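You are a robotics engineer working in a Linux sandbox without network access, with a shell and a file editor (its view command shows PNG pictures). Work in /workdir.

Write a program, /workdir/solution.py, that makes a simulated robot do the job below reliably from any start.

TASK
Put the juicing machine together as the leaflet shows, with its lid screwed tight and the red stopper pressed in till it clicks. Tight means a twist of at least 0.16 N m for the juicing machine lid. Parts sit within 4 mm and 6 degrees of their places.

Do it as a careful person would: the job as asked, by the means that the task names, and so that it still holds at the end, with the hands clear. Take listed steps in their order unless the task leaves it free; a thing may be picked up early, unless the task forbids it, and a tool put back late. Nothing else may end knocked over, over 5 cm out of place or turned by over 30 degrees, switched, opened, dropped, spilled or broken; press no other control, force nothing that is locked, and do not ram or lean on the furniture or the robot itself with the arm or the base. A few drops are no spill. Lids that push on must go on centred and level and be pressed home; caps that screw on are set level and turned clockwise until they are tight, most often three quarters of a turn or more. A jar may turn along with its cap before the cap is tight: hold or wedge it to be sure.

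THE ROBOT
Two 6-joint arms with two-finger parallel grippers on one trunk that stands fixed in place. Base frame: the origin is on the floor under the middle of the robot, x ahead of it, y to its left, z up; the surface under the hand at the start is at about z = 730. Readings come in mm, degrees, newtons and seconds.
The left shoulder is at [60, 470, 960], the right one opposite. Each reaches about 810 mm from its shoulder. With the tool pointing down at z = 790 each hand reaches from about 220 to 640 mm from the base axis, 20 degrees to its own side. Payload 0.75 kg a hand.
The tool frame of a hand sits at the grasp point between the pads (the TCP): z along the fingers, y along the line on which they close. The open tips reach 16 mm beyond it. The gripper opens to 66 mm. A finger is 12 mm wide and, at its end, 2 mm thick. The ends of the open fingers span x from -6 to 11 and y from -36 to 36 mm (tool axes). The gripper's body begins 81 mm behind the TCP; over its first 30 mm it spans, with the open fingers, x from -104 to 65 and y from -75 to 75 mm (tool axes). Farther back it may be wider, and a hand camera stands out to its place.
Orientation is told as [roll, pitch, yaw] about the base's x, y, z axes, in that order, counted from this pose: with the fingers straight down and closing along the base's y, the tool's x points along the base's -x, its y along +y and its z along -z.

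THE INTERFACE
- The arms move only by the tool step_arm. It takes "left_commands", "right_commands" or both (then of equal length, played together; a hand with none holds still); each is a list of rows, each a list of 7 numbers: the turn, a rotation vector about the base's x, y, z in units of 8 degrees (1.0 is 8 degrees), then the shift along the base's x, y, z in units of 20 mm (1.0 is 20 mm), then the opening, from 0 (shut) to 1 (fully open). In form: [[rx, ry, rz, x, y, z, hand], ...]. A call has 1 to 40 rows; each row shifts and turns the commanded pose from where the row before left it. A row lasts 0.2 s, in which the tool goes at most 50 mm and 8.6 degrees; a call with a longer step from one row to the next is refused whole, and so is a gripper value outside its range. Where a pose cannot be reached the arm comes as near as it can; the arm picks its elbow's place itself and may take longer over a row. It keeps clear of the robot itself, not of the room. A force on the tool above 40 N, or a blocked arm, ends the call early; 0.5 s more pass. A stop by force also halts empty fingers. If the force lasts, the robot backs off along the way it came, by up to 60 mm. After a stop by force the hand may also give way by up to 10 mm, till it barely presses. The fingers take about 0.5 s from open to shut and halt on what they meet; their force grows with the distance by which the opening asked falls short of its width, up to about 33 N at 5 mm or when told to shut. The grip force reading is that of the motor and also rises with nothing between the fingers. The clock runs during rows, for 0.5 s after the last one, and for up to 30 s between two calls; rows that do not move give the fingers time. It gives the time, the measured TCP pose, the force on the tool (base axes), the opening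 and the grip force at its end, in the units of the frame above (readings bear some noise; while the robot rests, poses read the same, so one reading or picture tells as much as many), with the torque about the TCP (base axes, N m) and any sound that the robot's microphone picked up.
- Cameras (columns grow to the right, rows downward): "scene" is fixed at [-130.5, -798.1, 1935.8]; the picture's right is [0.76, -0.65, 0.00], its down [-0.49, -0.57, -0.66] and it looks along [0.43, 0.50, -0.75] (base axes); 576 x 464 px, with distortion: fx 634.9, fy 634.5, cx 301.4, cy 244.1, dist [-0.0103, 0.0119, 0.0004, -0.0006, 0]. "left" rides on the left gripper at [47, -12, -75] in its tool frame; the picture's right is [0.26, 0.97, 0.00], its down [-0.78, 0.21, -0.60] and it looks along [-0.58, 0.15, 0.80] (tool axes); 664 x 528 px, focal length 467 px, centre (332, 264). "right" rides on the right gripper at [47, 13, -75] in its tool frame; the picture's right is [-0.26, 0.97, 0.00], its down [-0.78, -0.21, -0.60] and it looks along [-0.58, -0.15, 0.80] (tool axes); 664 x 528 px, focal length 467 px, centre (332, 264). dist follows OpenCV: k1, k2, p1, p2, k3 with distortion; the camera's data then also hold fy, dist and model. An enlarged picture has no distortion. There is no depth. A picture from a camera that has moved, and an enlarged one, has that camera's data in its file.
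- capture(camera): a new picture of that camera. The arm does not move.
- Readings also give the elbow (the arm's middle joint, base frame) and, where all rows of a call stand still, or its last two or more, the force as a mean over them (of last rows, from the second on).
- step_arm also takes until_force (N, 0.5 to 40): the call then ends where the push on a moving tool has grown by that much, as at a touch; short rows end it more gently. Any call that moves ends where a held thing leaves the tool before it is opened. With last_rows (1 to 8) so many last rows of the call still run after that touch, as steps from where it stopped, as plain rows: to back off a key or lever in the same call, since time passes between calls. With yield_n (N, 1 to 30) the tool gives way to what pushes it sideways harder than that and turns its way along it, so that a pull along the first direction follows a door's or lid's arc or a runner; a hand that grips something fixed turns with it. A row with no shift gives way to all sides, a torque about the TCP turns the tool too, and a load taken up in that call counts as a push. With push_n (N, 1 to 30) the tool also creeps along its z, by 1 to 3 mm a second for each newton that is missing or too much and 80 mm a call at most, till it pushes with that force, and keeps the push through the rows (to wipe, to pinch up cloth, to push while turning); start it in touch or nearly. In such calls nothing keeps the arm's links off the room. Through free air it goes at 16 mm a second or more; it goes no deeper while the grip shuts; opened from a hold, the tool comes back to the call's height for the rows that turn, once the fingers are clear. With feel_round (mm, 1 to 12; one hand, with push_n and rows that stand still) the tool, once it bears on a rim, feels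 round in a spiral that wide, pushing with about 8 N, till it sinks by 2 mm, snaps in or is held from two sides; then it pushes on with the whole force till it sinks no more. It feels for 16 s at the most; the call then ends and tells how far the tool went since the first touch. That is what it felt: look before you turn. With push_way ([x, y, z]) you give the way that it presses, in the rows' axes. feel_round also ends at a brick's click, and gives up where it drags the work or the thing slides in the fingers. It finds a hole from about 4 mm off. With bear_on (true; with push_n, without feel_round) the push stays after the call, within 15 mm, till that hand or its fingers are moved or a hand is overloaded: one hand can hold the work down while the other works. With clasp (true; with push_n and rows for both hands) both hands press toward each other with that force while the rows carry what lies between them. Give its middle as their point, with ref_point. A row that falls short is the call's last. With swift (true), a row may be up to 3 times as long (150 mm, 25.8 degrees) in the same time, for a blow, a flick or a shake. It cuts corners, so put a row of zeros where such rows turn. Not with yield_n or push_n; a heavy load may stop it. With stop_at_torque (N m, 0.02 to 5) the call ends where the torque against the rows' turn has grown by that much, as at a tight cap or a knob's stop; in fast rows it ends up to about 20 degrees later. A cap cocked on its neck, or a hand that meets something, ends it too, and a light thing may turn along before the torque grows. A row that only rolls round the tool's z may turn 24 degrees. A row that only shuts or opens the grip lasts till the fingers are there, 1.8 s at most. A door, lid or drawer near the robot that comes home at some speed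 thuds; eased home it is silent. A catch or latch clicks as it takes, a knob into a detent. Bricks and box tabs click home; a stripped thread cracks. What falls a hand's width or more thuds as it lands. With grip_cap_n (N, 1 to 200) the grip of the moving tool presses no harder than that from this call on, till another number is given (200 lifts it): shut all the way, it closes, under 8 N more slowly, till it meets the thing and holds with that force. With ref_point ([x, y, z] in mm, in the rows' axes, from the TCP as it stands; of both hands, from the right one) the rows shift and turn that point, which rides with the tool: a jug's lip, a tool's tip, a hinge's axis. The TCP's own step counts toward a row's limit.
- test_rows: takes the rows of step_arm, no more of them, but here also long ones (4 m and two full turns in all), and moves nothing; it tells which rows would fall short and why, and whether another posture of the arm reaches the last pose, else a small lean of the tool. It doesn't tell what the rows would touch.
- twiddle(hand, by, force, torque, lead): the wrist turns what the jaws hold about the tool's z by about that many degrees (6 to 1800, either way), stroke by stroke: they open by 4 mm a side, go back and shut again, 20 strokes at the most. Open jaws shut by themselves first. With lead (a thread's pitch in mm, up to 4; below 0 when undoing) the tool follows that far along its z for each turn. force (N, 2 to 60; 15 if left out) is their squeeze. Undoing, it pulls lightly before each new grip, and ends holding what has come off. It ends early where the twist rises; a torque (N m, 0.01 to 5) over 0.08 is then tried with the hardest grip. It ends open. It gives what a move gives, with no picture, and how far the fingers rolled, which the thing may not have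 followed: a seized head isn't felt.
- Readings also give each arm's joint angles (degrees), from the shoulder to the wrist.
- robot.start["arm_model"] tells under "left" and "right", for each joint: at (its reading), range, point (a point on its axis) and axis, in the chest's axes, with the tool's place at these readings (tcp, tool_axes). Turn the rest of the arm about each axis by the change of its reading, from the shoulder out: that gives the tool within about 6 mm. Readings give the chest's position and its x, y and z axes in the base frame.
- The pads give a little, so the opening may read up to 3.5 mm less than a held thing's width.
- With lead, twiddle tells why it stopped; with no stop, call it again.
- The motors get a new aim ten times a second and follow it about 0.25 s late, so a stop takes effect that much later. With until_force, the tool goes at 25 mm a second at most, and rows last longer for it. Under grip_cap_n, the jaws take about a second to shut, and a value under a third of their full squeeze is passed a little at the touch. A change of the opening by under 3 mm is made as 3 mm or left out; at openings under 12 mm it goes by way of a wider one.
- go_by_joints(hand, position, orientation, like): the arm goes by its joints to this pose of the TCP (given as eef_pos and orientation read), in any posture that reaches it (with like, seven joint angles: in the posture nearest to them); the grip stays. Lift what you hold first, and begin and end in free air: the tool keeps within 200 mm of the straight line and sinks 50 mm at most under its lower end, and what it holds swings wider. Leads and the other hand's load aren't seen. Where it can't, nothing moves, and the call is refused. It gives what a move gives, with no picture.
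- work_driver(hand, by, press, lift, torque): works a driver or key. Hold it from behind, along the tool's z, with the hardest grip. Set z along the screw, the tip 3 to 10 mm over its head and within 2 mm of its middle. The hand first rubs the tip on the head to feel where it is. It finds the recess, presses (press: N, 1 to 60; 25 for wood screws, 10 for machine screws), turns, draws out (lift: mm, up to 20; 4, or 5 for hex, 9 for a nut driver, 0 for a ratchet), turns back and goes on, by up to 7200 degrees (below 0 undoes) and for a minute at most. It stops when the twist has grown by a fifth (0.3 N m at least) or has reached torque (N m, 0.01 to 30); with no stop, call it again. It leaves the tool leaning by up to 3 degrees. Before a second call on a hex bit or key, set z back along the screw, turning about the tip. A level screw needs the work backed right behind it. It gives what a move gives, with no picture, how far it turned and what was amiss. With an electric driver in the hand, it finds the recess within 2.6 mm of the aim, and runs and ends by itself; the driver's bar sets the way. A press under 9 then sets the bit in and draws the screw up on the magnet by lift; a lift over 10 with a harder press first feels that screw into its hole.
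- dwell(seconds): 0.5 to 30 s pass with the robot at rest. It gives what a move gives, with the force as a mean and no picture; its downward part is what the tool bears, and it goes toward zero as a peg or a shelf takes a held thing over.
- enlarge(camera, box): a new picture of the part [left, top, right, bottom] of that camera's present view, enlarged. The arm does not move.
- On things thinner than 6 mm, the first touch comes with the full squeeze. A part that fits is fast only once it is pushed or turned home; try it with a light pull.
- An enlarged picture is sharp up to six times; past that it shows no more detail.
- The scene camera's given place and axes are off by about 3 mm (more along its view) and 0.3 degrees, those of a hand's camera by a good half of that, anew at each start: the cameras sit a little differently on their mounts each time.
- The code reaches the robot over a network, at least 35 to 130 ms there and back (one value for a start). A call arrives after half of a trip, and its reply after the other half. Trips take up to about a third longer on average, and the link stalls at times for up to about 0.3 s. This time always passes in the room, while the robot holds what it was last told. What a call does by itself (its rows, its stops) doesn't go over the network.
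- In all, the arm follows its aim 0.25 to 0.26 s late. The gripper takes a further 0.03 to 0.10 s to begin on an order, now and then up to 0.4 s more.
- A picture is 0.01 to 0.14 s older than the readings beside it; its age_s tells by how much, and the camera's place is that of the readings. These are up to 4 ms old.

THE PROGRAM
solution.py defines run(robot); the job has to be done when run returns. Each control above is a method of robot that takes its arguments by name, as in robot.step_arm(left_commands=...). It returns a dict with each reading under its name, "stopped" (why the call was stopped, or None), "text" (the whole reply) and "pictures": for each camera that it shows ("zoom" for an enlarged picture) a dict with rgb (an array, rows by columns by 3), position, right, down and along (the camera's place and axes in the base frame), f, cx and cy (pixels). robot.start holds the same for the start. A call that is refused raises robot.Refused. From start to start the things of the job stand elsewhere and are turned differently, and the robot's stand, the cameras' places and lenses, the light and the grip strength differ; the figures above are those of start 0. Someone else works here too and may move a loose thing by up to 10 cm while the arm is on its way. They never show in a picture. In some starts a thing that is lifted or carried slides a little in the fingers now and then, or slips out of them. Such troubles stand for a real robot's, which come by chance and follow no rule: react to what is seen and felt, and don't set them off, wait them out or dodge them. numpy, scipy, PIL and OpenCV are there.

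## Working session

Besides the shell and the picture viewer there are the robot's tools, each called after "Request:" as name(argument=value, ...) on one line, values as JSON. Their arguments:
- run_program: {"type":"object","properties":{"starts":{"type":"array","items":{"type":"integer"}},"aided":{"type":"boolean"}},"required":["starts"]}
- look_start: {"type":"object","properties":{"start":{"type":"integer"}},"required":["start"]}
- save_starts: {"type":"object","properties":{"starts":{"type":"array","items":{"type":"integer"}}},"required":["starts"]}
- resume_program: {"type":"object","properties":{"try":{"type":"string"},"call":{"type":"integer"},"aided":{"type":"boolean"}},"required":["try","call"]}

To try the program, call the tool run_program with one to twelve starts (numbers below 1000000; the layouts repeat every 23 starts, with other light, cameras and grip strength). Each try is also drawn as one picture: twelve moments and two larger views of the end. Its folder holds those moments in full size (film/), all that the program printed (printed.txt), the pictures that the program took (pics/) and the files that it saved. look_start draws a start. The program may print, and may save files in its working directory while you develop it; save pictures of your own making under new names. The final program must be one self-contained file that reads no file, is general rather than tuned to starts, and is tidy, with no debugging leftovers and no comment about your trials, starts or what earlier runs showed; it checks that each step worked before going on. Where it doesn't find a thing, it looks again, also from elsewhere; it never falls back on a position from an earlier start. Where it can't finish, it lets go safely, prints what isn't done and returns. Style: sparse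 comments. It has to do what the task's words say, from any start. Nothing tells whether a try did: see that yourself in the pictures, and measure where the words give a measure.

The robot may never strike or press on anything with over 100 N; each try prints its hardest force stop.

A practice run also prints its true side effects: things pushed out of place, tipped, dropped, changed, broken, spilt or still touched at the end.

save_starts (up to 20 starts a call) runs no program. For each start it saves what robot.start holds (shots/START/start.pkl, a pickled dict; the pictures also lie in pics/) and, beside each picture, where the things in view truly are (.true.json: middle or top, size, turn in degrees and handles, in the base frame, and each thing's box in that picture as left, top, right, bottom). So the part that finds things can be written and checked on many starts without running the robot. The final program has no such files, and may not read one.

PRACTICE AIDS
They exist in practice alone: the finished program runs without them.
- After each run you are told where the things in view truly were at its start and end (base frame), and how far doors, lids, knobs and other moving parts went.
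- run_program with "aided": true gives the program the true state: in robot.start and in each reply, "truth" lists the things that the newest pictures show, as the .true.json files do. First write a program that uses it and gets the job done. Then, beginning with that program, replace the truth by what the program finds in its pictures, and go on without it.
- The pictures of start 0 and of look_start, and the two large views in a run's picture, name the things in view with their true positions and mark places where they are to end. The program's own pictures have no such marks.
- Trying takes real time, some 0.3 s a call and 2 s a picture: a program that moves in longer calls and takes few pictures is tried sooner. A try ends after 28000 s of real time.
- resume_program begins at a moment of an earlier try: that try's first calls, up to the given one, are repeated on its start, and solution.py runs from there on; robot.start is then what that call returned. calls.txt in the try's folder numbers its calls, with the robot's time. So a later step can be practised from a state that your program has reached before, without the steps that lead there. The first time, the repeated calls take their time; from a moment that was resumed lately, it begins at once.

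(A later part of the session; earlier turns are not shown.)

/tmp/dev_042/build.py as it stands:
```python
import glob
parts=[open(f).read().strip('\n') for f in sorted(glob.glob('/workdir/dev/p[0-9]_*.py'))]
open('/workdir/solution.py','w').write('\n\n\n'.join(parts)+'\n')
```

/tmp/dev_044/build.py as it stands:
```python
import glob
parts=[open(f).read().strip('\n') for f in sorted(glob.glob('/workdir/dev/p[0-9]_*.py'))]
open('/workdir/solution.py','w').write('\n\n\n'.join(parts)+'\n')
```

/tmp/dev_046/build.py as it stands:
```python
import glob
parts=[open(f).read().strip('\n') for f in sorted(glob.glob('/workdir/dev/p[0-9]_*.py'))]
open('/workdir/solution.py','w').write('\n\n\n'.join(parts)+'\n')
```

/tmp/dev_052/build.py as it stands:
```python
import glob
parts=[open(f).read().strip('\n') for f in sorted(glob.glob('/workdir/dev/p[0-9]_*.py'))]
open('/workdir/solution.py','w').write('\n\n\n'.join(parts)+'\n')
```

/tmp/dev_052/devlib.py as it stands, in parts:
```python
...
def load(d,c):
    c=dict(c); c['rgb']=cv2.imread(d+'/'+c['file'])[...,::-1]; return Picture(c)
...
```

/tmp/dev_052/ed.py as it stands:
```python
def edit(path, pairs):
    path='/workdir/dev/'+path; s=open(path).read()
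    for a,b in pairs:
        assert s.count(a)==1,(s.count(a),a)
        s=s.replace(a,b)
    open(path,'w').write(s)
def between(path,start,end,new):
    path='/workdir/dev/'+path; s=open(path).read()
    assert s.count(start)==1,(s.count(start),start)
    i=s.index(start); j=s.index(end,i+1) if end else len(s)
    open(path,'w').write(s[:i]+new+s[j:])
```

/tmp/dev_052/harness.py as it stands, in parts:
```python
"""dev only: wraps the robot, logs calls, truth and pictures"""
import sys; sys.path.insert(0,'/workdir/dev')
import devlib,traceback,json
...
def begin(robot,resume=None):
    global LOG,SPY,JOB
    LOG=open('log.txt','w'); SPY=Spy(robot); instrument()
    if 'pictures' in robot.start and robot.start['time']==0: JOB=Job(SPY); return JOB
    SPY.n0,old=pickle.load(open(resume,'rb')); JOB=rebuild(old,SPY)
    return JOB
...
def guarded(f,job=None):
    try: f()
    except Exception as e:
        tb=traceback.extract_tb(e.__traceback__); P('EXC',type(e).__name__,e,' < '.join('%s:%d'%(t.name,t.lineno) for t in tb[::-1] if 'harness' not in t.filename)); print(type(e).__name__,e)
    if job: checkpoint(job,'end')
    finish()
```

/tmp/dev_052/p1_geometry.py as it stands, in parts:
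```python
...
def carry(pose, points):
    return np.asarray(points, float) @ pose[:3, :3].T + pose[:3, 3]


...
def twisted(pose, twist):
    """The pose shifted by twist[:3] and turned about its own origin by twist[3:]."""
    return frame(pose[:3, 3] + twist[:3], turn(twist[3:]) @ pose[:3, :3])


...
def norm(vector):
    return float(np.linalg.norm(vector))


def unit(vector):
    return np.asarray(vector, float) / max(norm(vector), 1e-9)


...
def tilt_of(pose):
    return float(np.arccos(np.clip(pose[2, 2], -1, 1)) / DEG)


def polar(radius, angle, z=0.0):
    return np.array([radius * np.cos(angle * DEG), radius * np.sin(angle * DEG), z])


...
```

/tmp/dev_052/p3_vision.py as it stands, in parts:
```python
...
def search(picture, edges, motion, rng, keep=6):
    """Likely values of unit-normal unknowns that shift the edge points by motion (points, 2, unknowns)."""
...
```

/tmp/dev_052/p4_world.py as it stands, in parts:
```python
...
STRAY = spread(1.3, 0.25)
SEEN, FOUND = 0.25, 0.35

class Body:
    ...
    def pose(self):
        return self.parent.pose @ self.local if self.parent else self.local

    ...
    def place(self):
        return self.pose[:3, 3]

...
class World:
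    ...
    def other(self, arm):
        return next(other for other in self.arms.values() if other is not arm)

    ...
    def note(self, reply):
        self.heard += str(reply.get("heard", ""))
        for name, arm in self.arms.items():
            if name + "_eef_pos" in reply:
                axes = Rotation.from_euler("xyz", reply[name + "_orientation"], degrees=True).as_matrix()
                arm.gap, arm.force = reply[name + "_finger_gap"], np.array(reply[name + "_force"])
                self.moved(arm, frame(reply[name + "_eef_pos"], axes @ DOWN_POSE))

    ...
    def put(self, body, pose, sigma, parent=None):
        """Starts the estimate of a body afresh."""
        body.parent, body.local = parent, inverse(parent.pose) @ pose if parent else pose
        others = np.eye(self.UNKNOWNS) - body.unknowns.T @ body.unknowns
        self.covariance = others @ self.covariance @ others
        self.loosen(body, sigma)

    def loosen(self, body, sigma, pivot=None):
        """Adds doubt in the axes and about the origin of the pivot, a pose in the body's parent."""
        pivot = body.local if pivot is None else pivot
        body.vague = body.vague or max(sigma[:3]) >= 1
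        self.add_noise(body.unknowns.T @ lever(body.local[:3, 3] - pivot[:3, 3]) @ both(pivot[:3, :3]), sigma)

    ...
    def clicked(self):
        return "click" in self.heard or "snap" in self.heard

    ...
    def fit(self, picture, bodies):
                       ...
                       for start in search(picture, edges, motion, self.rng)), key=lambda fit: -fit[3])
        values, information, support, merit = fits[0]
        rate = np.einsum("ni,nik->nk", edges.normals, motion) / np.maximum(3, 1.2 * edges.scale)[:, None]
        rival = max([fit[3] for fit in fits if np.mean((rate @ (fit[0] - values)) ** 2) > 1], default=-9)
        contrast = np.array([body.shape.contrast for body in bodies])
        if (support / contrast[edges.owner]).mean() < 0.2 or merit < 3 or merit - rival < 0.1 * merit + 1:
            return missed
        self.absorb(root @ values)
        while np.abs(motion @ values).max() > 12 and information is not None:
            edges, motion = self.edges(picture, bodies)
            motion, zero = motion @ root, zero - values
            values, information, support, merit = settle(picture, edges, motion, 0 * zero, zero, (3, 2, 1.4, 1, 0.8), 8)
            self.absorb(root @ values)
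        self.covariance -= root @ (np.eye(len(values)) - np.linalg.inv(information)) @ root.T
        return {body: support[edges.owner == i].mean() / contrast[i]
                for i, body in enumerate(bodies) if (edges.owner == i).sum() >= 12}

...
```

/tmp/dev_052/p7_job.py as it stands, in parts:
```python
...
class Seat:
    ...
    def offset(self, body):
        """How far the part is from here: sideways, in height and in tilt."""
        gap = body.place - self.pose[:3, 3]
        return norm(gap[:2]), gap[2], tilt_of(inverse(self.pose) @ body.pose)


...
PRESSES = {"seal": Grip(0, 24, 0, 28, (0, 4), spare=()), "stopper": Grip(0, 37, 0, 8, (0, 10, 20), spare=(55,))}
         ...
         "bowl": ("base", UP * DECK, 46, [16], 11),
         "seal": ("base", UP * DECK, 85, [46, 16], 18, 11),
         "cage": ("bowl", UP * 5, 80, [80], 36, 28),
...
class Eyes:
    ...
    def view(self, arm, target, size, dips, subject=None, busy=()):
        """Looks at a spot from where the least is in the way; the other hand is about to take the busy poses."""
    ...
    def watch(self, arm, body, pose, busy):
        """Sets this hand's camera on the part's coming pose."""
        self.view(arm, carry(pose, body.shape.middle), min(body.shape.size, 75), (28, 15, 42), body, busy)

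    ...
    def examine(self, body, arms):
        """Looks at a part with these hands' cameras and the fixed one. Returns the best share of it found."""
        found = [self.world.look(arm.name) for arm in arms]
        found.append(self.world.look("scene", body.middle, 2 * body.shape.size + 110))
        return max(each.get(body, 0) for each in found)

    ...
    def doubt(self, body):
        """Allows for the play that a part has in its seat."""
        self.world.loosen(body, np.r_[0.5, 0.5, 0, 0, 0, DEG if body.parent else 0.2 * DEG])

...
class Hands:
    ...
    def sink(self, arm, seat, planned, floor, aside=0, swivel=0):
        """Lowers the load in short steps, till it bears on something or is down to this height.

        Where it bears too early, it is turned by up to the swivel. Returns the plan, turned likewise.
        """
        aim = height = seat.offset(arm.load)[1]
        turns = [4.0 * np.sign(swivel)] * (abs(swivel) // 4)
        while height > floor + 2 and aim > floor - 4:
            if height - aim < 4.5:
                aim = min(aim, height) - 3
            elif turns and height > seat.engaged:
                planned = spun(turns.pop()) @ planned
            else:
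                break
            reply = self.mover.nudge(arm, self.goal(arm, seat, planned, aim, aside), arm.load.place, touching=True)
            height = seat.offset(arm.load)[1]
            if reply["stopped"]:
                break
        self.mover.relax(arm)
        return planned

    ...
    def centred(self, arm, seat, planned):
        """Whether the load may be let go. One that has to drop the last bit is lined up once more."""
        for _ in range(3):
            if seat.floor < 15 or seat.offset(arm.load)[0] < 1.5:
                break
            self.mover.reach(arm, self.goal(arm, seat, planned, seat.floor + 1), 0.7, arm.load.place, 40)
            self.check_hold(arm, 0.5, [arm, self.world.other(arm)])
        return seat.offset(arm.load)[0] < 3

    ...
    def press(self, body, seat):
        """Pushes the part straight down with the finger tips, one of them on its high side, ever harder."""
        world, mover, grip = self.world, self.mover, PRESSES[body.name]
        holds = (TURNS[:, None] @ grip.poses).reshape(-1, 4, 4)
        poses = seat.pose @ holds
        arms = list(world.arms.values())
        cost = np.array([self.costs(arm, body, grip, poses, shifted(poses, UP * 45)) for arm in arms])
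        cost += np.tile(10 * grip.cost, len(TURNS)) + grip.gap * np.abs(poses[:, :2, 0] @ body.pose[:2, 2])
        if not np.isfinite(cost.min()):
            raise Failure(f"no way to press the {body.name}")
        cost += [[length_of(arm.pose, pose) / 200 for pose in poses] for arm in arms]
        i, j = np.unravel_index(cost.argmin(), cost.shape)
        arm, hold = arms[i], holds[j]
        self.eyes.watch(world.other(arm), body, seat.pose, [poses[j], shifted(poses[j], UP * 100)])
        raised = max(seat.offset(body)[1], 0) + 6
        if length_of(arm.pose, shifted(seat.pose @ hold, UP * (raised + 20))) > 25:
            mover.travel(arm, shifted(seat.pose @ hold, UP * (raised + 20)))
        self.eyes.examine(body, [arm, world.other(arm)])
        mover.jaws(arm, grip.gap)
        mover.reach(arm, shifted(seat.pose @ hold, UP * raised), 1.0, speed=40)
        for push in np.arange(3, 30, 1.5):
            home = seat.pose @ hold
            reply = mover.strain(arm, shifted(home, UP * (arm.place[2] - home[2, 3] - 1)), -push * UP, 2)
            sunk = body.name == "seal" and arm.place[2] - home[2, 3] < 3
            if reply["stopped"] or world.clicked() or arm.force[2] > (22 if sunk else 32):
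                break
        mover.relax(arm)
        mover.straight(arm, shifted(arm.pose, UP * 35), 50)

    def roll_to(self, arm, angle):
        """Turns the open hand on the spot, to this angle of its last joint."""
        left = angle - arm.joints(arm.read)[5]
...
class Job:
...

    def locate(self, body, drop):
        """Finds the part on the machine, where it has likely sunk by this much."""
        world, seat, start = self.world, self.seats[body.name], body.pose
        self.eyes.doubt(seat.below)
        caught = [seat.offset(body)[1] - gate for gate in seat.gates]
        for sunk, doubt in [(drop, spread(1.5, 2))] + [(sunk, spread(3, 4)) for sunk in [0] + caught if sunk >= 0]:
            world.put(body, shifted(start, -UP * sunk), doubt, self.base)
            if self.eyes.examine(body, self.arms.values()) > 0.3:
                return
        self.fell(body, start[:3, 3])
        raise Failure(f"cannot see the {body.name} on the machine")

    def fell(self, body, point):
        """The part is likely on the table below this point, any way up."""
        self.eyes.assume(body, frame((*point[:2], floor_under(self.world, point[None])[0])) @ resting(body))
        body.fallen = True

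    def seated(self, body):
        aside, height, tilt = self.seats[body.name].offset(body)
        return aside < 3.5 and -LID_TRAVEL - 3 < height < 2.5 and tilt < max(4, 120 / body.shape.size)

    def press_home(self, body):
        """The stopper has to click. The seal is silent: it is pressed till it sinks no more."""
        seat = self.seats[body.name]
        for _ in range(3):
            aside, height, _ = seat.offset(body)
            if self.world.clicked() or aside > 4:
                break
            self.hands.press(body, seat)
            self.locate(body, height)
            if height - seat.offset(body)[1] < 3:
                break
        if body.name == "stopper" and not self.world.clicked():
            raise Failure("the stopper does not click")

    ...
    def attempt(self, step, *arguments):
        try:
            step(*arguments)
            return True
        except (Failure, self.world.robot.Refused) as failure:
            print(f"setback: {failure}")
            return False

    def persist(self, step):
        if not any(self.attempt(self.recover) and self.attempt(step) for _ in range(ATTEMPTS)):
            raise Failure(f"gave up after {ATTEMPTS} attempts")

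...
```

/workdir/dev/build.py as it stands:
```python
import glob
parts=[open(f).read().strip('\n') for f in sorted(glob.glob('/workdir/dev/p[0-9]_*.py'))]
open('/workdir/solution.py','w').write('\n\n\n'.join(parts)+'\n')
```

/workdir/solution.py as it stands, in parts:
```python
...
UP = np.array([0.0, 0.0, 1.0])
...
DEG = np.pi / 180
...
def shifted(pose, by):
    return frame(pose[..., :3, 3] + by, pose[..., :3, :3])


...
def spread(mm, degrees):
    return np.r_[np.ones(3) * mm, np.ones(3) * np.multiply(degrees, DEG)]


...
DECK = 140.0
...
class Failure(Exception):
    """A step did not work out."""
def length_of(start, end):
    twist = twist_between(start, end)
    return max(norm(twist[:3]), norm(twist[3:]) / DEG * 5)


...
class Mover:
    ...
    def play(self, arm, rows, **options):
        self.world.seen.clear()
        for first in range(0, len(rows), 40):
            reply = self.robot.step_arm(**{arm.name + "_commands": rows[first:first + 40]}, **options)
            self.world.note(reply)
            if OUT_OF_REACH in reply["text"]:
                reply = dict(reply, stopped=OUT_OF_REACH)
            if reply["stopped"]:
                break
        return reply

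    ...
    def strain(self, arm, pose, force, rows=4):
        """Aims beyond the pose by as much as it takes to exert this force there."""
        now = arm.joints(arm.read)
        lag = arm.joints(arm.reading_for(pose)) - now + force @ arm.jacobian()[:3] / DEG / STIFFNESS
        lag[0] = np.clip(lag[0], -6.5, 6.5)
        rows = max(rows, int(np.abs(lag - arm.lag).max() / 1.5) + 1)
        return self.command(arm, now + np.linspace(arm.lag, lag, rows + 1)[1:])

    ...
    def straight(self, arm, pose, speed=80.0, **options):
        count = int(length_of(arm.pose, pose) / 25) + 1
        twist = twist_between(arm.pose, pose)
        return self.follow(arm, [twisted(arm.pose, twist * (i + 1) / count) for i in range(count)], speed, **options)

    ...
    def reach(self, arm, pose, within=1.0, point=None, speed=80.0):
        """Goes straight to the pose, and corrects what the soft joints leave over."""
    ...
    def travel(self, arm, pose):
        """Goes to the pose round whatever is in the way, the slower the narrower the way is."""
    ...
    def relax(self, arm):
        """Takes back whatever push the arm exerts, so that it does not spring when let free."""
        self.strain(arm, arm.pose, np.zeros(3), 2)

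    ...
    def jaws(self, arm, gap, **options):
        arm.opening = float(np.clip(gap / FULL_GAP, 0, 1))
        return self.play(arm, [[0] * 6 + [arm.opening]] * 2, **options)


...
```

View /tmp/m.png

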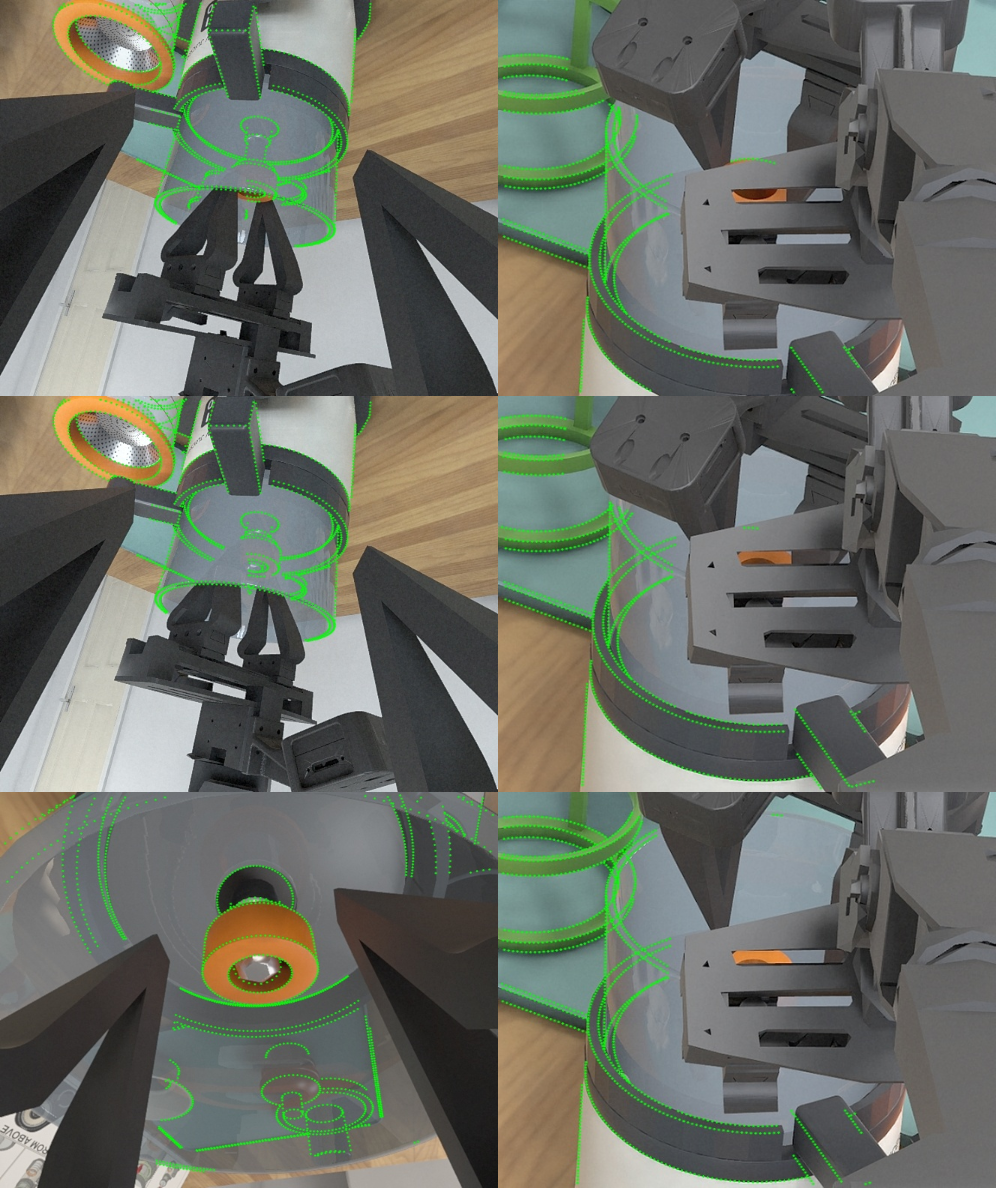

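```bash
cd /workdir; grep -h "roll (" runs/052_start112/log.txt runs/052_start117/log.txt | sed 's/  */ /g' | cut -c1-100 | tail -24; cd dev; python3 - <<'E'
from ed import *
edit('p4_world.py',[('''        while np.abs(motion @ values).max() > 12 and information is not None:
            edges, motion = self.edges(picture, bodies)
''','''        for _ in range(4):
            if np.abs(motion @ values).max() < 12:
                break
            edges, motion = self.edges(picture, bodies)
            if len(motion) < 12:
                return missed
''')])
edit('p7_job.py',[('"seal": ("base", UP * DECK, 85, [46, 16], 18, 11),','"seal": ("base", UP * DECK, 85, [41, 16], 18, 11),'),
('''        aside, height, _ = seat.offset(body)
        if not (body.parent and (self.seated(body) or name in PRESSES and aside < 4 and height < seat.engaged)):
''','''        if not (body.parent and (self.seated(body) or self.ready_to_press(body))):
'''),
('''    def press_home(self, body):''','''    def ready_to_press(self, body):
        seat = self.seats[body.name]
        aside, height, tilt = seat.offset(body)
        return body.name in PRESSES and aside < 4.5 and height < seat.gates[0] - 3 and tilt < 30

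    def press_home(self, body):'''),
('''        for _ in range(3):
            aside, height, _ = seat.offset(body)
            if self.world.clicked() or aside > 4:
                break
''','''        for _ in range(4):
            aside, height, _ = seat.offset(body)
            if self.world.clicked() or aside > 4.5:
                break
'''),
('''        raised = max(seat.offset(body)[1], 0) + 6
''','''        _, height, tilt = seat.offset(body)
        raised = max(height, 0) + 6 + body.shape.radius * np.sin(tilt * DEG)
'''),
('except (Failure, self.world.robot.Refused) as failure:','except (Failure, self.world.robot.Refused, ValueError, cv2.error) as failure:')])
E
cat > e4.py <<'E'
"""practice only: goes on from a stuck seal"""
import sys; sys.path.insert(0,'/workdir/dev')
from harness import *
import harness
def run(robot):
    job=begin(robot,'/workdir/runs/052_start111/ck_bowl.pkl'); w=job.world; spy=harness.SPY; N=413
    for k,a,r in pickle.load(open('/workdir/runs/052_start111/calls.pkl','rb'))[spy.n0:N]:
        if k=='step_arm': w.note(r)
    spy.n0=N; job.todo=job.todo[job.todo.index('seal'):]
    for arm in job.arms.values(): arm.opening=arm.gap/66 if arm.gap<64 else 1.0; arm.lag=arm.lag*0
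    b=job.things['seal']; w.put(b,shifted(job.seats['seal'].pose,UP*27),spread(3,8),job.base)
    def go():
        job.eyes.view(job.arms['right'],b.middle,50,(62,50,74),b); w.loosen(b,spread(2,10)); job.eyes.examine(b,job.arms.values())
        job.persist(job.next_part)
    guarded(go,job)
E
cp e4.py ../solution.py
```

```text
 756 #667 roll (np.float64(-7.615673245085873), 20) j6 -150 z 259.0 -0.02 [ 0. 0.6 -0.2]
 772 #674 roll (6, 40, 0.018518518518518517) j6 90 z 260.8 0.06 [-0.7 -0.9 1.9]
 774 #675 roll (6, 11, 0.018518518518518517) j6 119 z 260.2 -0.07 [-0.2 -0.1 0.6]
 775 #676 roll (2, 1, 0.018518518518518517) j6 120 z 260.4 0.08 [-3.8 -4.1 0.3]
 776 #677 roll (2, 1, 0.018518518518518517) j6 120 z 260.3 0.29 [-0.2 0.2 0.9]
 777 #678 roll (2, 1, 0.018518518518518517) j6 122 z 260.2 0.35 [2.2 1.5 2.5]
 778 #679 roll (2, 1, 0.018518518518518517) j6 124 z 260.0 0.34 [3.8 3.9 5.2]
 779 #680 roll (2, 1, 0.018518518518518517) j6 124 z 260.0 0.62 [3.1 1.2 3.5]
 786 #683 roll (np.float64(-7.5742640365336), 16) j6 2 z 263.7 0.0 [-3.4 -5.5 -1.9]
 880 #857 roll (np.float64(-7.900067694986216), 19) j6 -149 z 256.5 -0.03 [ 2.4 -3.4 0.5]
 894 #862 roll (6, 40, 0.018518518518518517) j6 90 z 259.9 0.03 [0.1 0.3 1.2]
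 898 #863 roll (6, 11, 0.018518518518518517) j6 143 z 259.1 -0.17 [ 1.7 -2. 3.3]
 898 #864 roll (2, 1, 0.018518518518518517) j6 143 z 259.2 0.07 [ 0.3 -1.4 2.4]
 900 #865 roll (2, 1, 0.018518518518518517) j6 143 z 259.2 0.33 [-0.1 -1.6 1.4]
 900 #866 roll (2, 1, 0.018518518518518517) j6 143 z 259.2 0.56 [-0.1 -0.7 -0.3]
 908 #869 roll (np.float64(-7.884497984393998), 18) j6 -0 z 253.5 0.01 [ 2.7 -4.3 0.8]
```

Request:
resume_program(try="052_start111", call=413, aided=true)

```text
start 111: the program ran to its end; ended at 583 s after 152 calls; force stops 0; side effects: slow base is still touched; picture: runs/053_start111/film.png
truly, at the start (base frame, mm): juicing machine base middle [451.0, 10.0, 823.0], turned -90.0 degrees; pulp cup middle [484.0, -429.0, 782.0], turned -89.0 degrees; juice beaker middle [479.0, -229.0, 782.0], turned -89.0 degrees; froth sieve middle [396.0, -331.0, 750.0], turned -89.0 degrees; juicing bowl middle [569.0, 380.0, 777.0], turned -90.0 degrees; shaft seal middle [264.0, -312.0, 740.0], turned -36.0 degrees; wiper cage middle [605.0, -251.0, 766.0], turned -89.0 degrees; strainer basket middle [608.0, -401.0, 772.0], turned -89.0 degrees; juicing auger middle [424.0, 253.0, 775.0], turned -101.0 degrees; feed hopper middle [598.0, 225.0, 757.0], turned -90.0 degrees; food pusher middle [247.0, 243.0, 775.0], turned 29.0 degrees; juicing machine lid middle [403.0, 388.0, 775.0], turned -90.0 degrees; spout stopper middle [373.0, -411.0, 746.0], turned -173.0 degrees; juicing machine parts tray middle [495.0, 315.0, 734.0], turned -90.0 degrees
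truly, at the end (base frame, mm): juicing machine base middle [337.0, -39.0, 823.0], turned -93.0 degrees; pulp cup middle [277.0, 39.0, 789.0], turned 44.0 degrees; juice beaker middle [269.0, -105.0, 788.0], turned 117.0 degrees; froth sieve middle [270.0, -104.0, 825.0], turned -18.0 degrees; juicing bowl middle [358.0, -40.0, 912.0], turned -91.0 degrees; shaft seal middle [377.0, -41.0, 881.0], turned 53.0 degrees; wiper cage middle [605.0, -251.0, 766.0], turned -89.0 degrees; strainer basket middle [608.0, -401.0, 772.0], turned -89.0 degrees; juicing auger middle [424.0, 253.0, 775.0], turned -101.0 degrees; feed hopper middle [598.0, 225.0, 757.0], turned -90.0 degrees; food pusher middle [247.0, 243.0, 775.0], turned 29.0 degrees; juicing machine lid middle [403.0, 388.0, 775.0], turned -90.0 degrees; spout stopper middle [373.0, -410.0, 746.0], turned 97.0 degrees; juicing machine parts tray middle [495.0, 315.0, 734.0], turned -90.0 degrees; juicing machine fittings tray middle [506.0, -328.0, 734.0], turned -89.0 degrees; juicing machine leaflet middle [799.0, 343.0, 863.0], turned -87.0 degrees
Failure gave up after 6 attempts
```

```bash
cd /workdir; python3 dev/build.py; grep -v "look " runs/053_start111/log.txt | sed 's/  */ /g' | cut -c1-200 | head -120
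```

```text
 438 #414 jaws 66.0 -> 65.9 0.1
 440 #419 free seal 0.73 in base [0.2 1.4] z 169.4 off 2.1 z 29.4 tilt 22.3 | true in base [2.5 1.1] z [161. 196.] tilt 23 yaw 148
 440 #419 INSTALL seal
 440 #419 PRESS seal
 440 #419 WATCH left seal
 449 #425 free seal 0.71 in base [0.2 1.1] z 169.4 off 2.5 z 29.5 tilt 22.8 | true in base [2.5 1.1] z [161. 196.] tilt 23 yaw 148
 451 #426 jaws 28 -> 27.9 0.2
 456 #431 reach right [ 0.5 -0.2 -1.4] [-0.2 -0.5 -0.1]
 457 #432 strain -3.0 z 218.3 [-1.2 0.5] [3.2 3. 2. ]
 458 #433 strain -4.5 z 216.2 [-1.8 0.9] [-0.3 -0.3 0.6]
 459 #434 strain -6.0 z 212.5 [-1.7 1.1] [-1.5 -1.5 1.4]
 460 #435 strain -7.5 z 204.8 [-1.7 1.3] [-1.2 -1.7 0.1]
 461 #436 strain -9.0 z 197.7 [-1.3 2.2] [ 1.5 1. 12. ]
 462 #437 strain -10.5 z 197.2 [-1.3 2.3] [-2.2 -3. 18.1]
 464 #438 strain -12.0 z 196.7 [-1.3 2.4] [-5.7 -7.5 17.4]
 465 #439 strain -13.5 z 196.6 [-1.3 2.4] [-5. -8. 20.]
 466 #440 strain -15.0 z 196.4 [-1.3 2.4] [-2.9 -4.8 26.6]
 467 #441 strain -16.5 z 196.4 [-1.3 2.4] [-3.8 -5.5 28.2]
 468 #442 strain -18.0 z 196.0 [-1.2 2.5] [-2.7 -5.8 31.2]
 469 #443 strain -19.5 z 195.9 [-1.2 2.5] [-5.2 -8.1 32.7]
 473 #445 LOCATE seal
 473 #448 free seal 0.25 in base [ 1.8 -0.2] z 140.8 off 3.7 z 0.8 tilt 22.3 | true in base [2.5 1.1] z [157. 195.] tilt 24 yaw 146
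 473 #451 free seal 0.82 in base [0. 1.2] z 167.6 off 2.5 z 27.6 tilt 23.3 | true in base [2.5 1.1] z [157. 195.] tilt 24 yaw 146
 473 #451 SAY setback: the seal is not seated install:710 < next_part:767 < attempt:756
 473 #451 INSTALL seal
 473 #451 PRESS seal
 473 #451 WATCH left seal
 473 #455 free seal 0.81 in base [0.2 1. ] z 167.4 off 2.7 z 27.4 tilt 23.5 | true in base [2.5 1.1] z [157. 195.] tilt 24 yaw 146
 476 #456 jaws 28 -> 27.9 0.1
 478 #457 reach right [-0.4 0.2 1.6] [ 0.2 -0.1 -0.1]
 479 #458 strain -3.0 z 208.4 [1.5 0.4] [-0.5 -0.4 0.1]
 480 #459 strain -4.5 z 203.3 [1.4 0.4] [-1. -2.6 0.3]
 481 #460 strain -6.0 z 197.9 [1.6 1.9] [0.8 0.6 3.3]
 482 #461 strain -7.5 z 197.1 [1.4 1.9] [-4.2 -6.1 12.5]
 483 #462 strain -9.0 z 197.0 [1.4 1.9] [-0.9 -3.1 19.9]
 484 #463 strain -10.5 z 196.9 [1.3 1.9] [-6. -8.5 19.6]
 486 #464 strain -12.0 z 197.0 [1.3 2. ] [-3.6 -6. 22.6]
 487 #465 strain -13.5 z 196.9 [1.2 2. ] [-4.6 -7.1 25. ]
 488 #466 strain -15.0 z 196.8 [1.2 2. ] [-4.5 -8.1 28.6]
 489 #467 strain -16.5 z 196.7 [1.1 2. ] [-4.6 -5.9 30.7]
 490 #468 strain -18.0 z 196.7 [1.1 2.1] [-4.1 -6. 32.9]
 494 #470 LOCATE seal
 494 #473 free seal 0.00 in base [0.2 1.1] z 139.8 off 2.7 z -0.2 tilt 23.5 | true in base [2.5 1.1] z [157. 194.] tilt 23 yaw 146
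 494 #476 free seal 0.82 in base [0.1 0.8] z 166.8 off 2.8 z 26.8 tilt 22.5 | true in base [2.5 1.1] z [157. 194.] tilt 23 yaw 146
 494 #476 SAY setback: the seal is not seated install:710 < next_part:767 < attempt:756
 494 #476 INSTALL seal
 494 #476 PRESS seal
 494 #476 WATCH left seal
 497 #481 free seal 0.81 in base [0.2 0.7] z 166.8 off 2.8 z 26.8 tilt 22.5 | true in base [2.5 1.1] z [157. 194.] tilt 23 yaw 146
 499 #482 jaws 28 -> 27.9 0.1
 504 #486 reach right [0.4 0. 0.5] [ 0.1 -0.2 0. ]
 505 #487 strain -3.0 z 212.5 [ 0.3 -0.2] [-0.9 -0.7 0.6]
 506 #488 strain -4.5 z 208.0 [0.7 0.9] [-3.6 -6.1 -2.1]
 507 #489 strain -6.0 z 203.4 [0.6 0.5] [1. 1.1 3.6]
 508 #490 strain -7.5 z 199.1 [-0.2 2.4] [-1.7 -4. 5.7]
 509 #491 strain -9.0 z 197.0 [-0.7 2.9] [-4.8 -7.5 11.6]
 511 #492 strain -10.5 z 196.9 [-0.7 2.9] [-3.7 -5.5 17.1]
 512 #493 strain -12.0 z 196.8 [-0.7 3. ] [-4.7 -8.7 18.7]
 513 #494 strain -13.5 z 196.7 [-0.7 3. ] [-4.7 -7.4 21.2]
 514 #495 strain -15.0 z 196.5 [-0.8 3. ] [-4.5 -8.8 25.1]
 515 #496 strain -16.5 z 196.6 [-0.8 2.8] [-5.9 -8.4 25.6]
 516 #497 strain -18.0 z 196.4 [-0.9 2.7] [-1.7 -5.8 32.1]
 520 #499 LOCATE seal
 520 #502 free seal 0.00 in base [0.3 0.8] z 139.9 off 2.8 z -0.0 tilt 22.5 | true in base [2.5 1.1] z [156. 193.] tilt 21 yaw 146
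 520 #505 free seal 0.83 in base [0.5 0.4] z 165.8 off 2.9 z 25.8 tilt 20.6 | true in base [2.5 1.1] z [156. 193.] tilt 21 yaw 146
 520 #505 SAY setback: the seal is not seated install:710 < next_part:767 < attempt:756
 520 #505 INSTALL seal
 520 #505 PRESS seal
 520 #505 WATCH left seal
 520 #509 free seal 0.83 in base [0.6 0.4] z 165.8 off 2.9 z 25.8 tilt 20.5 | true in base [2.5 1.1] z [156. 193.] tilt 21 yaw 146
 523 #510 jaws 28 -> 27.9 0.0
 525 #511 reach right [ 0.3 -0. 1.1] [-0. 0.1 0.3]
 526 #512 strain -3.0 z 212.1 [0.8 0.2] [-2.2 -3.9 -0.4]
 527 #513 strain -4.5 z 209.1 [1.4 0.3] [0.1 0.5 0.2]
 528 #514 strain -6.0 z 203.6 [1.3 0.9] [0.6 1.2 2.2]
 529 #515 strain -7.5 z 197.6 [0.2 2.3] [-0.9 -2.2 6.6]
 530 #516 strain -9.0 z 196.2 [-0.2 3. ] [-1.8 -3.6 14.3]
 532 #517 strain -10.5 z 195.4 [0. 2.9] [-3.2 -5.4 18.6]
 533 #518 strain -12.0 z 195.1 [0. 3.1] [-3.2 -4.4 23. ]
 534 #519 strain -13.5 z 195.0 [-0. 3.1] [-2.9 -6.9 26.7]
 535 #520 strain -15.0 z 194.9 [-0.3 3. ] [-4.1 -8.1 25.8]
 536 #521 strain -16.5 z 194.8 [-0.4 3. ] [-5.2 -9.1 29.2]
 537 #522 strain -18.0 z 194.6 [-0.4 3.1] [-6.3 -9.9 28.1]
 538 #523 strain -19.5 z 194.4 [-0.5 3. ] [-3.8 -6.3 37.4]
 542 #525 LOCATE seal
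 542 #528 free seal 0.21 in base [1.5 0.4] z 140.6 off 3.4 z 0.6 tilt 20.7 | true in base [2.5 0.1] z [155. 190.] tilt 19 yaw 148
 542 #531 free seal 0.84 in base [ 0.4 -0.1] z 163.7 off 3.1 z 23.8 tilt 18.4 | true in base [2.5 0.1] z [155. 190.] tilt 19 yaw 148
 542 #531 SAY setback: the seal is not seated install:710 < next_part:767 < attempt:756
 542 #531 INSTALL seal
 542 #531 PRESS seal
 542 #531 WATCH left seal
 542 #535 free seal 0.84 in base [ 0.4 -0.1] z 163.7 off 3.1 z 23.7 tilt 18.3 | true in base [2.5 0.1] z [155. 190.] tilt 19 yaw 148
 545 #536 jaws 28 -> 27.9 0.0
 548 #538 reach right [ 0.7 -0.1 0.7] [ 0.6 -0.1 -0.2]
 549 #539 strain -3.0 z 206.3 [ 0.9 -0.5] [1.6 1.9 1.2]
 550 #540 strain -4.5 z 196.9 [-0.4 2.7] [2.8 2.6 1.7]
 551 #541 strain -6.0 z 190.4 [-0. 2.4] [0.3 0.4 2.4]
 552 #542 strain -7.5 z 184.2 [2. 2.5] [-5.7 -5.8 7.7]
 554 #543 strain -9.0 z 181.2 [1.9 2.6] [-0.8 -2. 14.6]
 555 #544 strain -10.5 z 179.1 [2.1 2.3] [-2. -2.8 21.4]
 556 #545 strain -12.0 z 179.0 [2.1 2.3] [-3.1 -5.9 21.8]
 557 #546 strain -13.5 z 178.8 [2. 2.3] [-3.3 -4.1 24.3]
 558 #547 strain -15.0 z 175.0 [1.7 2.1] [-4.7 -5.9 23.7]
 561 #549 LOCATE seal
 561 #552 free seal 0.43 in base [ 1.7 -1.4] z 139.2 off 4.5 z -0.8 tilt 16.7 | true in base [2.5 1.1] z [140. 159.] tilt 0 yaw 148
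 561 #552 SAY setback: the seal is not seated install:710 < next_part:767 < attempt:756
 561 #552 INSTALL seal
 561 #552 choose seal cost inf z at pick [-0.06 -0.47 0.88] put [-0.05 -0.7 0.71] [377. -33. 878.]
 561 #552 MOVE seal right
 561 #552 choose seal cost 11.9 z at pick [ 0.03 -0.01 -1. ]
 567 #553 PICK right seal
 567 #553 APPROACH right seal
 571 #556 free seal 0.47 in base [0.8 0. ] z 139.6 off 2.8 z -0.4 tilt 16.1 | true in base [2.5 1.1] z [140. 159.] tilt 0 yaw 148
 573 #557 jaws 52 -> 52.1 0.0
 576 #560 reach right [-0.7 -1.2 -1.2] [-0.1 -0.2 -0.1]
 576 #562 free seal 0.43 in base [0.7 0.1] z 139.6 off 2.6 z -0.4 tilt 15.7 | true in base [2.5 1.1] z [140. 159.] tilt 0 yaw 148
 578 #563 reach right [ 0.2 -0.5 0.2] [-0. -0. -0.2]
 580 #564 jaws 0 -> 37.8 2.6
 583 #565 !! step_arm stopped in row 7 (right hand): the held thing left the tool; the commanded pose is now the measured one []
 583 #565 SAY setback: the right arm was stopped in row 7 (right hand): the held thing left the tool; the commanded pose is now the measured one check:237 < pick:297 < move:581 < bring:639 < install:7
```

```bash
cd /workdir; python3 - <<'E'
import glob,re,collections,numpy as np
S=collections.defaultdict(list)
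for d in sorted(glob.glob('runs/04[46]_start*')+glob.glob('runs/052_start*')):
    if d.endswith('052_start111'): continue
    try: L=[l for l in open(d+'/log.txt') if ' look ' not in l]
    except: continue
    for i,l in enumerate(L):
        m=re.search(r' LOCATE (\w+)',l)
        if m and i+1<len(L):
            q=re.search(r'free \w+ (\S+) in base.*?off (\S+) z (\S+) tilt (\S+)',L[i+1])
            if q: S[m[1]].append([float(x) for x in q.groups()])
for n,v in S.items():
    a=np.array(v); print('%-9s n%3d'%(n,len(a)),'share',np.percentile(a[:,0],[0,5,25,50,95]).round(2),'off max %.1f'%a[:,1].max(),'z',np.percentile(a[:,2],[0,50,100]).round(1),'tilt',np.percentile(a[:,3],[50,90,100]).round(1))
E
```

```text
cup       n 30 share [0.57 0.59 0.64 0.72 0.86] off max 3.4 z [-1.4  0.1  1.5] tilt [0.6 0.9 4.4]
beaker    n 28 share [0.76 0.81 0.9  0.97 1.16] off max 2.8 z [-0.6  0.4  1. ] tilt [0.4 0.9 1.2]
sieve     n 28 share [0.64 0.65 0.69 0.74 0.78] off max 2.1 z [-0.7  0.2  0.5] tilt [0.2 0.5 0.7]
bowl      n 28 share [0.58 0.63 0.68 0.72 0.91] off max 1.2 z [-0.3  0.1  0.9] tilt [0.5 0.7 0.8]
seal      n 84 share [0.24 0.63 0.72 0.76 0.82] off max 2.0 z [-0.7  0.6 15.8] tilt [0.6 3.  6.4]
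cage      n 28 share [0.49 0.57 0.65 0.67 0.73] off max 2.0 z [-0.6 -0.2  0.2] tilt [0.6 1.  1.8]
strainer  n 28 share [0.31 0.35 0.39 0.42 0.6 ] off max 3.3 z [-0.5  0.4  1.4] tilt [1.8 2.6 2.7]
auger     n 28 share [0.8  0.81 0.85 0.88 0.96] off max 1.0 z [-0.7 -0.2  1.7] tilt [0.5 1.  1.6]
lid       n 56 share [0.56 0.58 0.62 0.64 0.78] off max 1.3 z [-5.2 -2.6  0.4] tilt [0.3 0.6 0.9]
hopper    n 28 share [0.56 0.57 0.62 0.7  0.86] off max 1.3 z [-0.9 -0.6 -0.1] tilt [0.2 0.3 0.4]
pusher    n 27 share [0.5  0.6  0.7  0.76 0.87] off max 1.6 z [-0.1  0.1  0.3] tilt [0.3 0.6 0.7]
stopper   n 50 share [0.53 0.56 0.6  0.63 0.79] off max 1.9 z [-1.3  0.   1.7] tilt [1.5 2.6 3.7]
```

```bash
cd /workdir; python3 - <<'E'
import glob,re,cv2,numpy as np
rows=[]
for d in sorted(glob.glob('runs/052_start*')):
    L=open(d+'/log.txt').read().split('\n')
    for i,l in enumerate(L):
        if 'LOCATE strainer' in l:
            print(d[-3:],[re.search(r'strai.\d+',x)[0] if 'strai' in x else '-' for x in L[i+1:i+4]],L[i+4][12:150])
            rows.append((d,[int(re.search(r'#(\d+)',x)[1]) for x in L[i+1:i+4]]))
ims=[]
for d,ns in rows[:2]:
    ims.append(np.hstack([cv2.resize(cv2.imread(d+'/o%04d.jpg'%n),(560,446)) for n in ns]))
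cv2.imwrite('/tmp/m.png',np.vstack(ims))
E
```

```text
112 ['strai:39', 'strai:35', 'strai:29'] free strainer 0.39 in base [-1.9 -0.2] z 146.2 off 2.8 z 0.7 tilt 2.7 | true in base [ 0.6 -0. ] z [145. 219.] tilt 0 yaw 32
113 ['strai?0', 'strai:53', 'strai:48'] free strainer 0.53 in base [ 0.1 -0.6] z 145.5 off 0.6 z -0.1 tilt 0.4 | true in base [2.5 0.1] z [145. 219.] tilt 0 yaw 1
114 ['strai:40', 'strai:34', 'strai:39'] free strainer 0.40 in base [-1.6  0.2] z 146.3 off 2.4 z 0.9 tilt 2.4 | true in base [0.6 0.3] z [145. 219.] tilt 0 yaw 73
115 ['strai:42', 'strai:28', 'strai:17'] free strainer 0.42 in base [-0.3 -0.4] z 145.9 off 1.8 z 0.4 tilt 2.7 | true in base [ 1.5 -0.6] z [145. 219.] tilt 0 yaw 77
116 ['strai:39', 'strai:26', 'strai:38'] free strainer 0.39 in base [-0.5 -0.2] z 145.9 off 0.9 z 0.7 tilt 2.0 | true in base [ 1.6 -0.4] z [145. 219.] tilt 0 yaw 127
117 ['strai?0', 'strai:43', 'strai:5'] free strainer 0.43 in base [-0.1 -1.6] z 145.2 off 1.5 z -0.0 tilt 0.5 | true in base [ 1.9 -1.2] z [145. 219.] tilt 0 yaw 65
118 ['strai:35', 'strai:30', 'strai:31'] free strainer 0.35 in base [-0.9 -0.9] z 145.4 off 1.4 z 0.7 tilt 2.5 | true in base [1.6 0. ] z [145. 219.] tilt 0 yaw 54
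119 ['strai:28', 'strai:29', 'strai:40'] free strainer 0.40 in base [-0.3 -0.6] z 146.0 off 2.0 z 1.3 tilt 2.6 | true in base [ 1.6 -0.3] z [145. 219.] tilt 0 yaw -85
```

View /tmp/m.png

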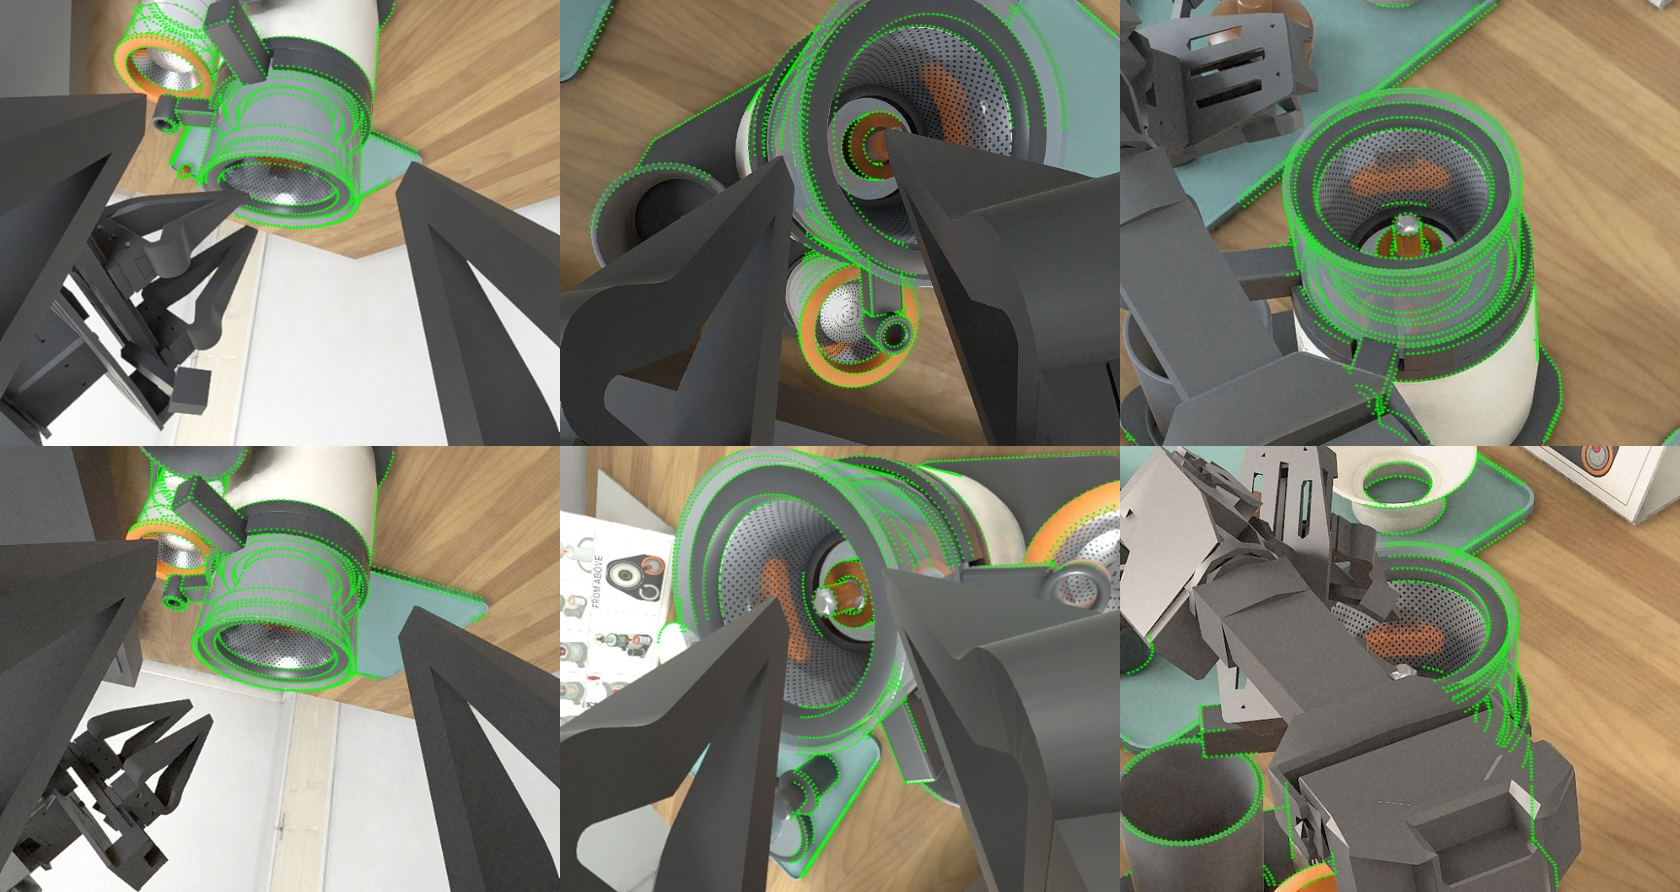

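```bash
cd /workdir/dev; python3 - <<'E'
from ed import *
between('p7_job.py','    def locate(self','    def fell(self','''    def locate(self, body, drop):
        """Finds the part on the machine: most likely it has sunk by this much, or else it is caught on the way."""
        seat, start = self.seats[body.name], body.pose
        height = seat.offset(body)[1]
        arms = sorted(self.arms.values(), key=lambda arm: norm(arm.place - body.middle))
        likely = shifted(levelled(start) if height - drop < 3 else start, -UP * drop)
        guesses = [(likely, spread(1.5, 2)), (start, spread(3, 4))]
        guesses += [(shifted(start, UP * (gate - height)), spread(3, 4)) for gate in seat.gates if gate < height]
        self.eyes.doubt(seat.below)

        def share(guess):
            self.world.put(body, *guess, self.base)
            return self.eyes.examine(body, arms)

        if share(guesses[0]) < PLAIN and share(max(guesses, key=share)) < SEEN:
            self.fell(body, start[:3, 3])
            raise Failure(f"cannot see the {body.name} on the machine")

''')
edit('p4_world.py',[('SEEN, FOUND = 0.25, 0.35','SEEN, FOUND, PLAIN = 0.25, 0.35, 0.5  # shares of a thing\'s edges that a picture bears out')])
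edit('p1_geometry.py',[('''def polar(radius''','''def levelled(pose):
    axis = np.cross(pose[:3, 2], UP)
    return twisted(pose, np.r_[0, 0, 0, unit(axis) * tilt_of(pose) * DEG])


def polar(radius''')])
between('p7_job.py','        self.eyes.watch(world.other(arm), body, seat.pose, [poses[j]','        mover.relax(arm)\n        mover.straight(arm, shifted(arm.pose, UP * 35), 50)','''        self.eyes.watch(world.other(arm), body, seat.pose, [poses[j], shifted(poses[j], UP * 100)])
        _, height, tilt = seat.offset(body)
        raised = max(height, 0) + 6 + body.shape.radius * np.sin(tilt * DEG)
        if tilt > 8:
            top = (carry(body.pose, UP * body.shape.height) - seat.pose[:3, 3]) * (1, 1, 0)
            hold = shifted(hold, unit(top) * min(norm(top), 4.5) @ seat.pose[:3, :3])
        if length_of(arm.pose, shifted(seat.pose @ hold, UP * (raised + 20))) > 25:
            mover.travel(arm, shifted(seat.pose @ hold, UP * (raised + 20)))
        self.eyes.examine(body, [arm, world.other(arm)])
        mover.jaws(arm, grip.gap)
        mover.reach(arm, shifted(seat.pose @ hold, UP * raised), 1.0, speed=40)
        for push in np.arange(3, 30, 1.5):
            home = seat.pose @ hold
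            reply = mover.strain(arm, shifted(home, UP * (arm.place[2] - home[2, 3] - 1)), -push * UP, 2)
            sunk = body.name == "seal" and arm.place[2] - home[2, 3] < 3
            if reply["stopped"] or world.clicked() or arm.force[2] > (22 if sunk else 32):
                break
''')
E
sed -i 's/N=413/N=366/; s/UP\*27/UP*25/' e4.py; cp e4.py ../solution.py
```

```text
(no output)
```

Request:
resume_program(try="052_start111", call=366, aided=true)

```text
start 111: the program ran to its end; ended at 434 s after 51 calls; force stops 0; side effects: none; picture: runs/054_start111/film.png
truly, at the start (base frame, mm): juicing machine base middle [451.0, 10.0, 823.0], turned -90.0 degrees; pulp cup middle [484.0, -429.0, 782.0], turned -89.0 degrees; juice beaker middle [479.0, -229.0, 782.0], turned -89.0 degrees; froth sieve middle [396.0, -331.0, 750.0], turned -89.0 degrees; juicing bowl middle [569.0, 380.0, 777.0], turned -90.0 degrees; shaft seal middle [264.0, -312.0, 740.0], turned -36.0 degrees; wiper cage middle [605.0, -251.0, 766.0], turned -89.0 degrees; strainer basket middle [608.0, -401.0, 772.0], turned -89.0 degrees; juicing auger middle [424.0, 253.0, 775.0], turned -101.0 degrees; feed hopper middle [598.0, 225.0, 757.0], turned -90.0 degrees; food pusher middle [247.0, 243.0, 775.0], turned 29.0 degrees; juicing machine lid middle [403.0, 388.0, 775.0], turned -90.0 degrees; spout stopper middle [373.0, -411.0, 746.0], turned -173.0 degrees; juicing machine parts tray middle [495.0, 315.0, 734.0], turned -90.0 degrees
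truly, at the end (base frame, mm): juicing machine base middle [337.0, -39.0, 823.0], turned -93.0 degrees; pulp cup middle [277.0, 39.0, 789.0], turned 44.0 degrees; juice beaker middle [268.0, -105.0, 788.0], turned 117.0 degrees; froth sieve middle [270.0, -105.0, 825.0], turned -18.0 degrees; juicing bowl middle [357.0, -40.0, 912.0], turned -92.0 degrees; shaft seal middle [376.0, -41.0, 880.0], turned 67.0 degrees; wiper cage middle [605.0, -251.0, 766.0], turned -89.0 degrees; strainer basket middle [608.0, -401.0, 772.0], turned -89.0 degrees; juicing auger middle [424.0, 253.0, 775.0], turned -101.0 degrees; feed hopper middle [598.0, 225.0, 757.0], turned -90.0 degrees; food pusher middle [247.0, 243.0, 775.0], turned 29.0 degrees; juicing machine lid middle [403.0, 388.0, 775.0], turned -90.0 degrees; spout stopper middle [373.0, -410.0, 746.0], turned 97.0 degrees; juicing machine fittings tray middle [506.0, -328.0, 734.0], turned -89.0 degrees; juicing machine parts tray middle [495.0, 315.0, 734.0], turned -90.0 degrees
```

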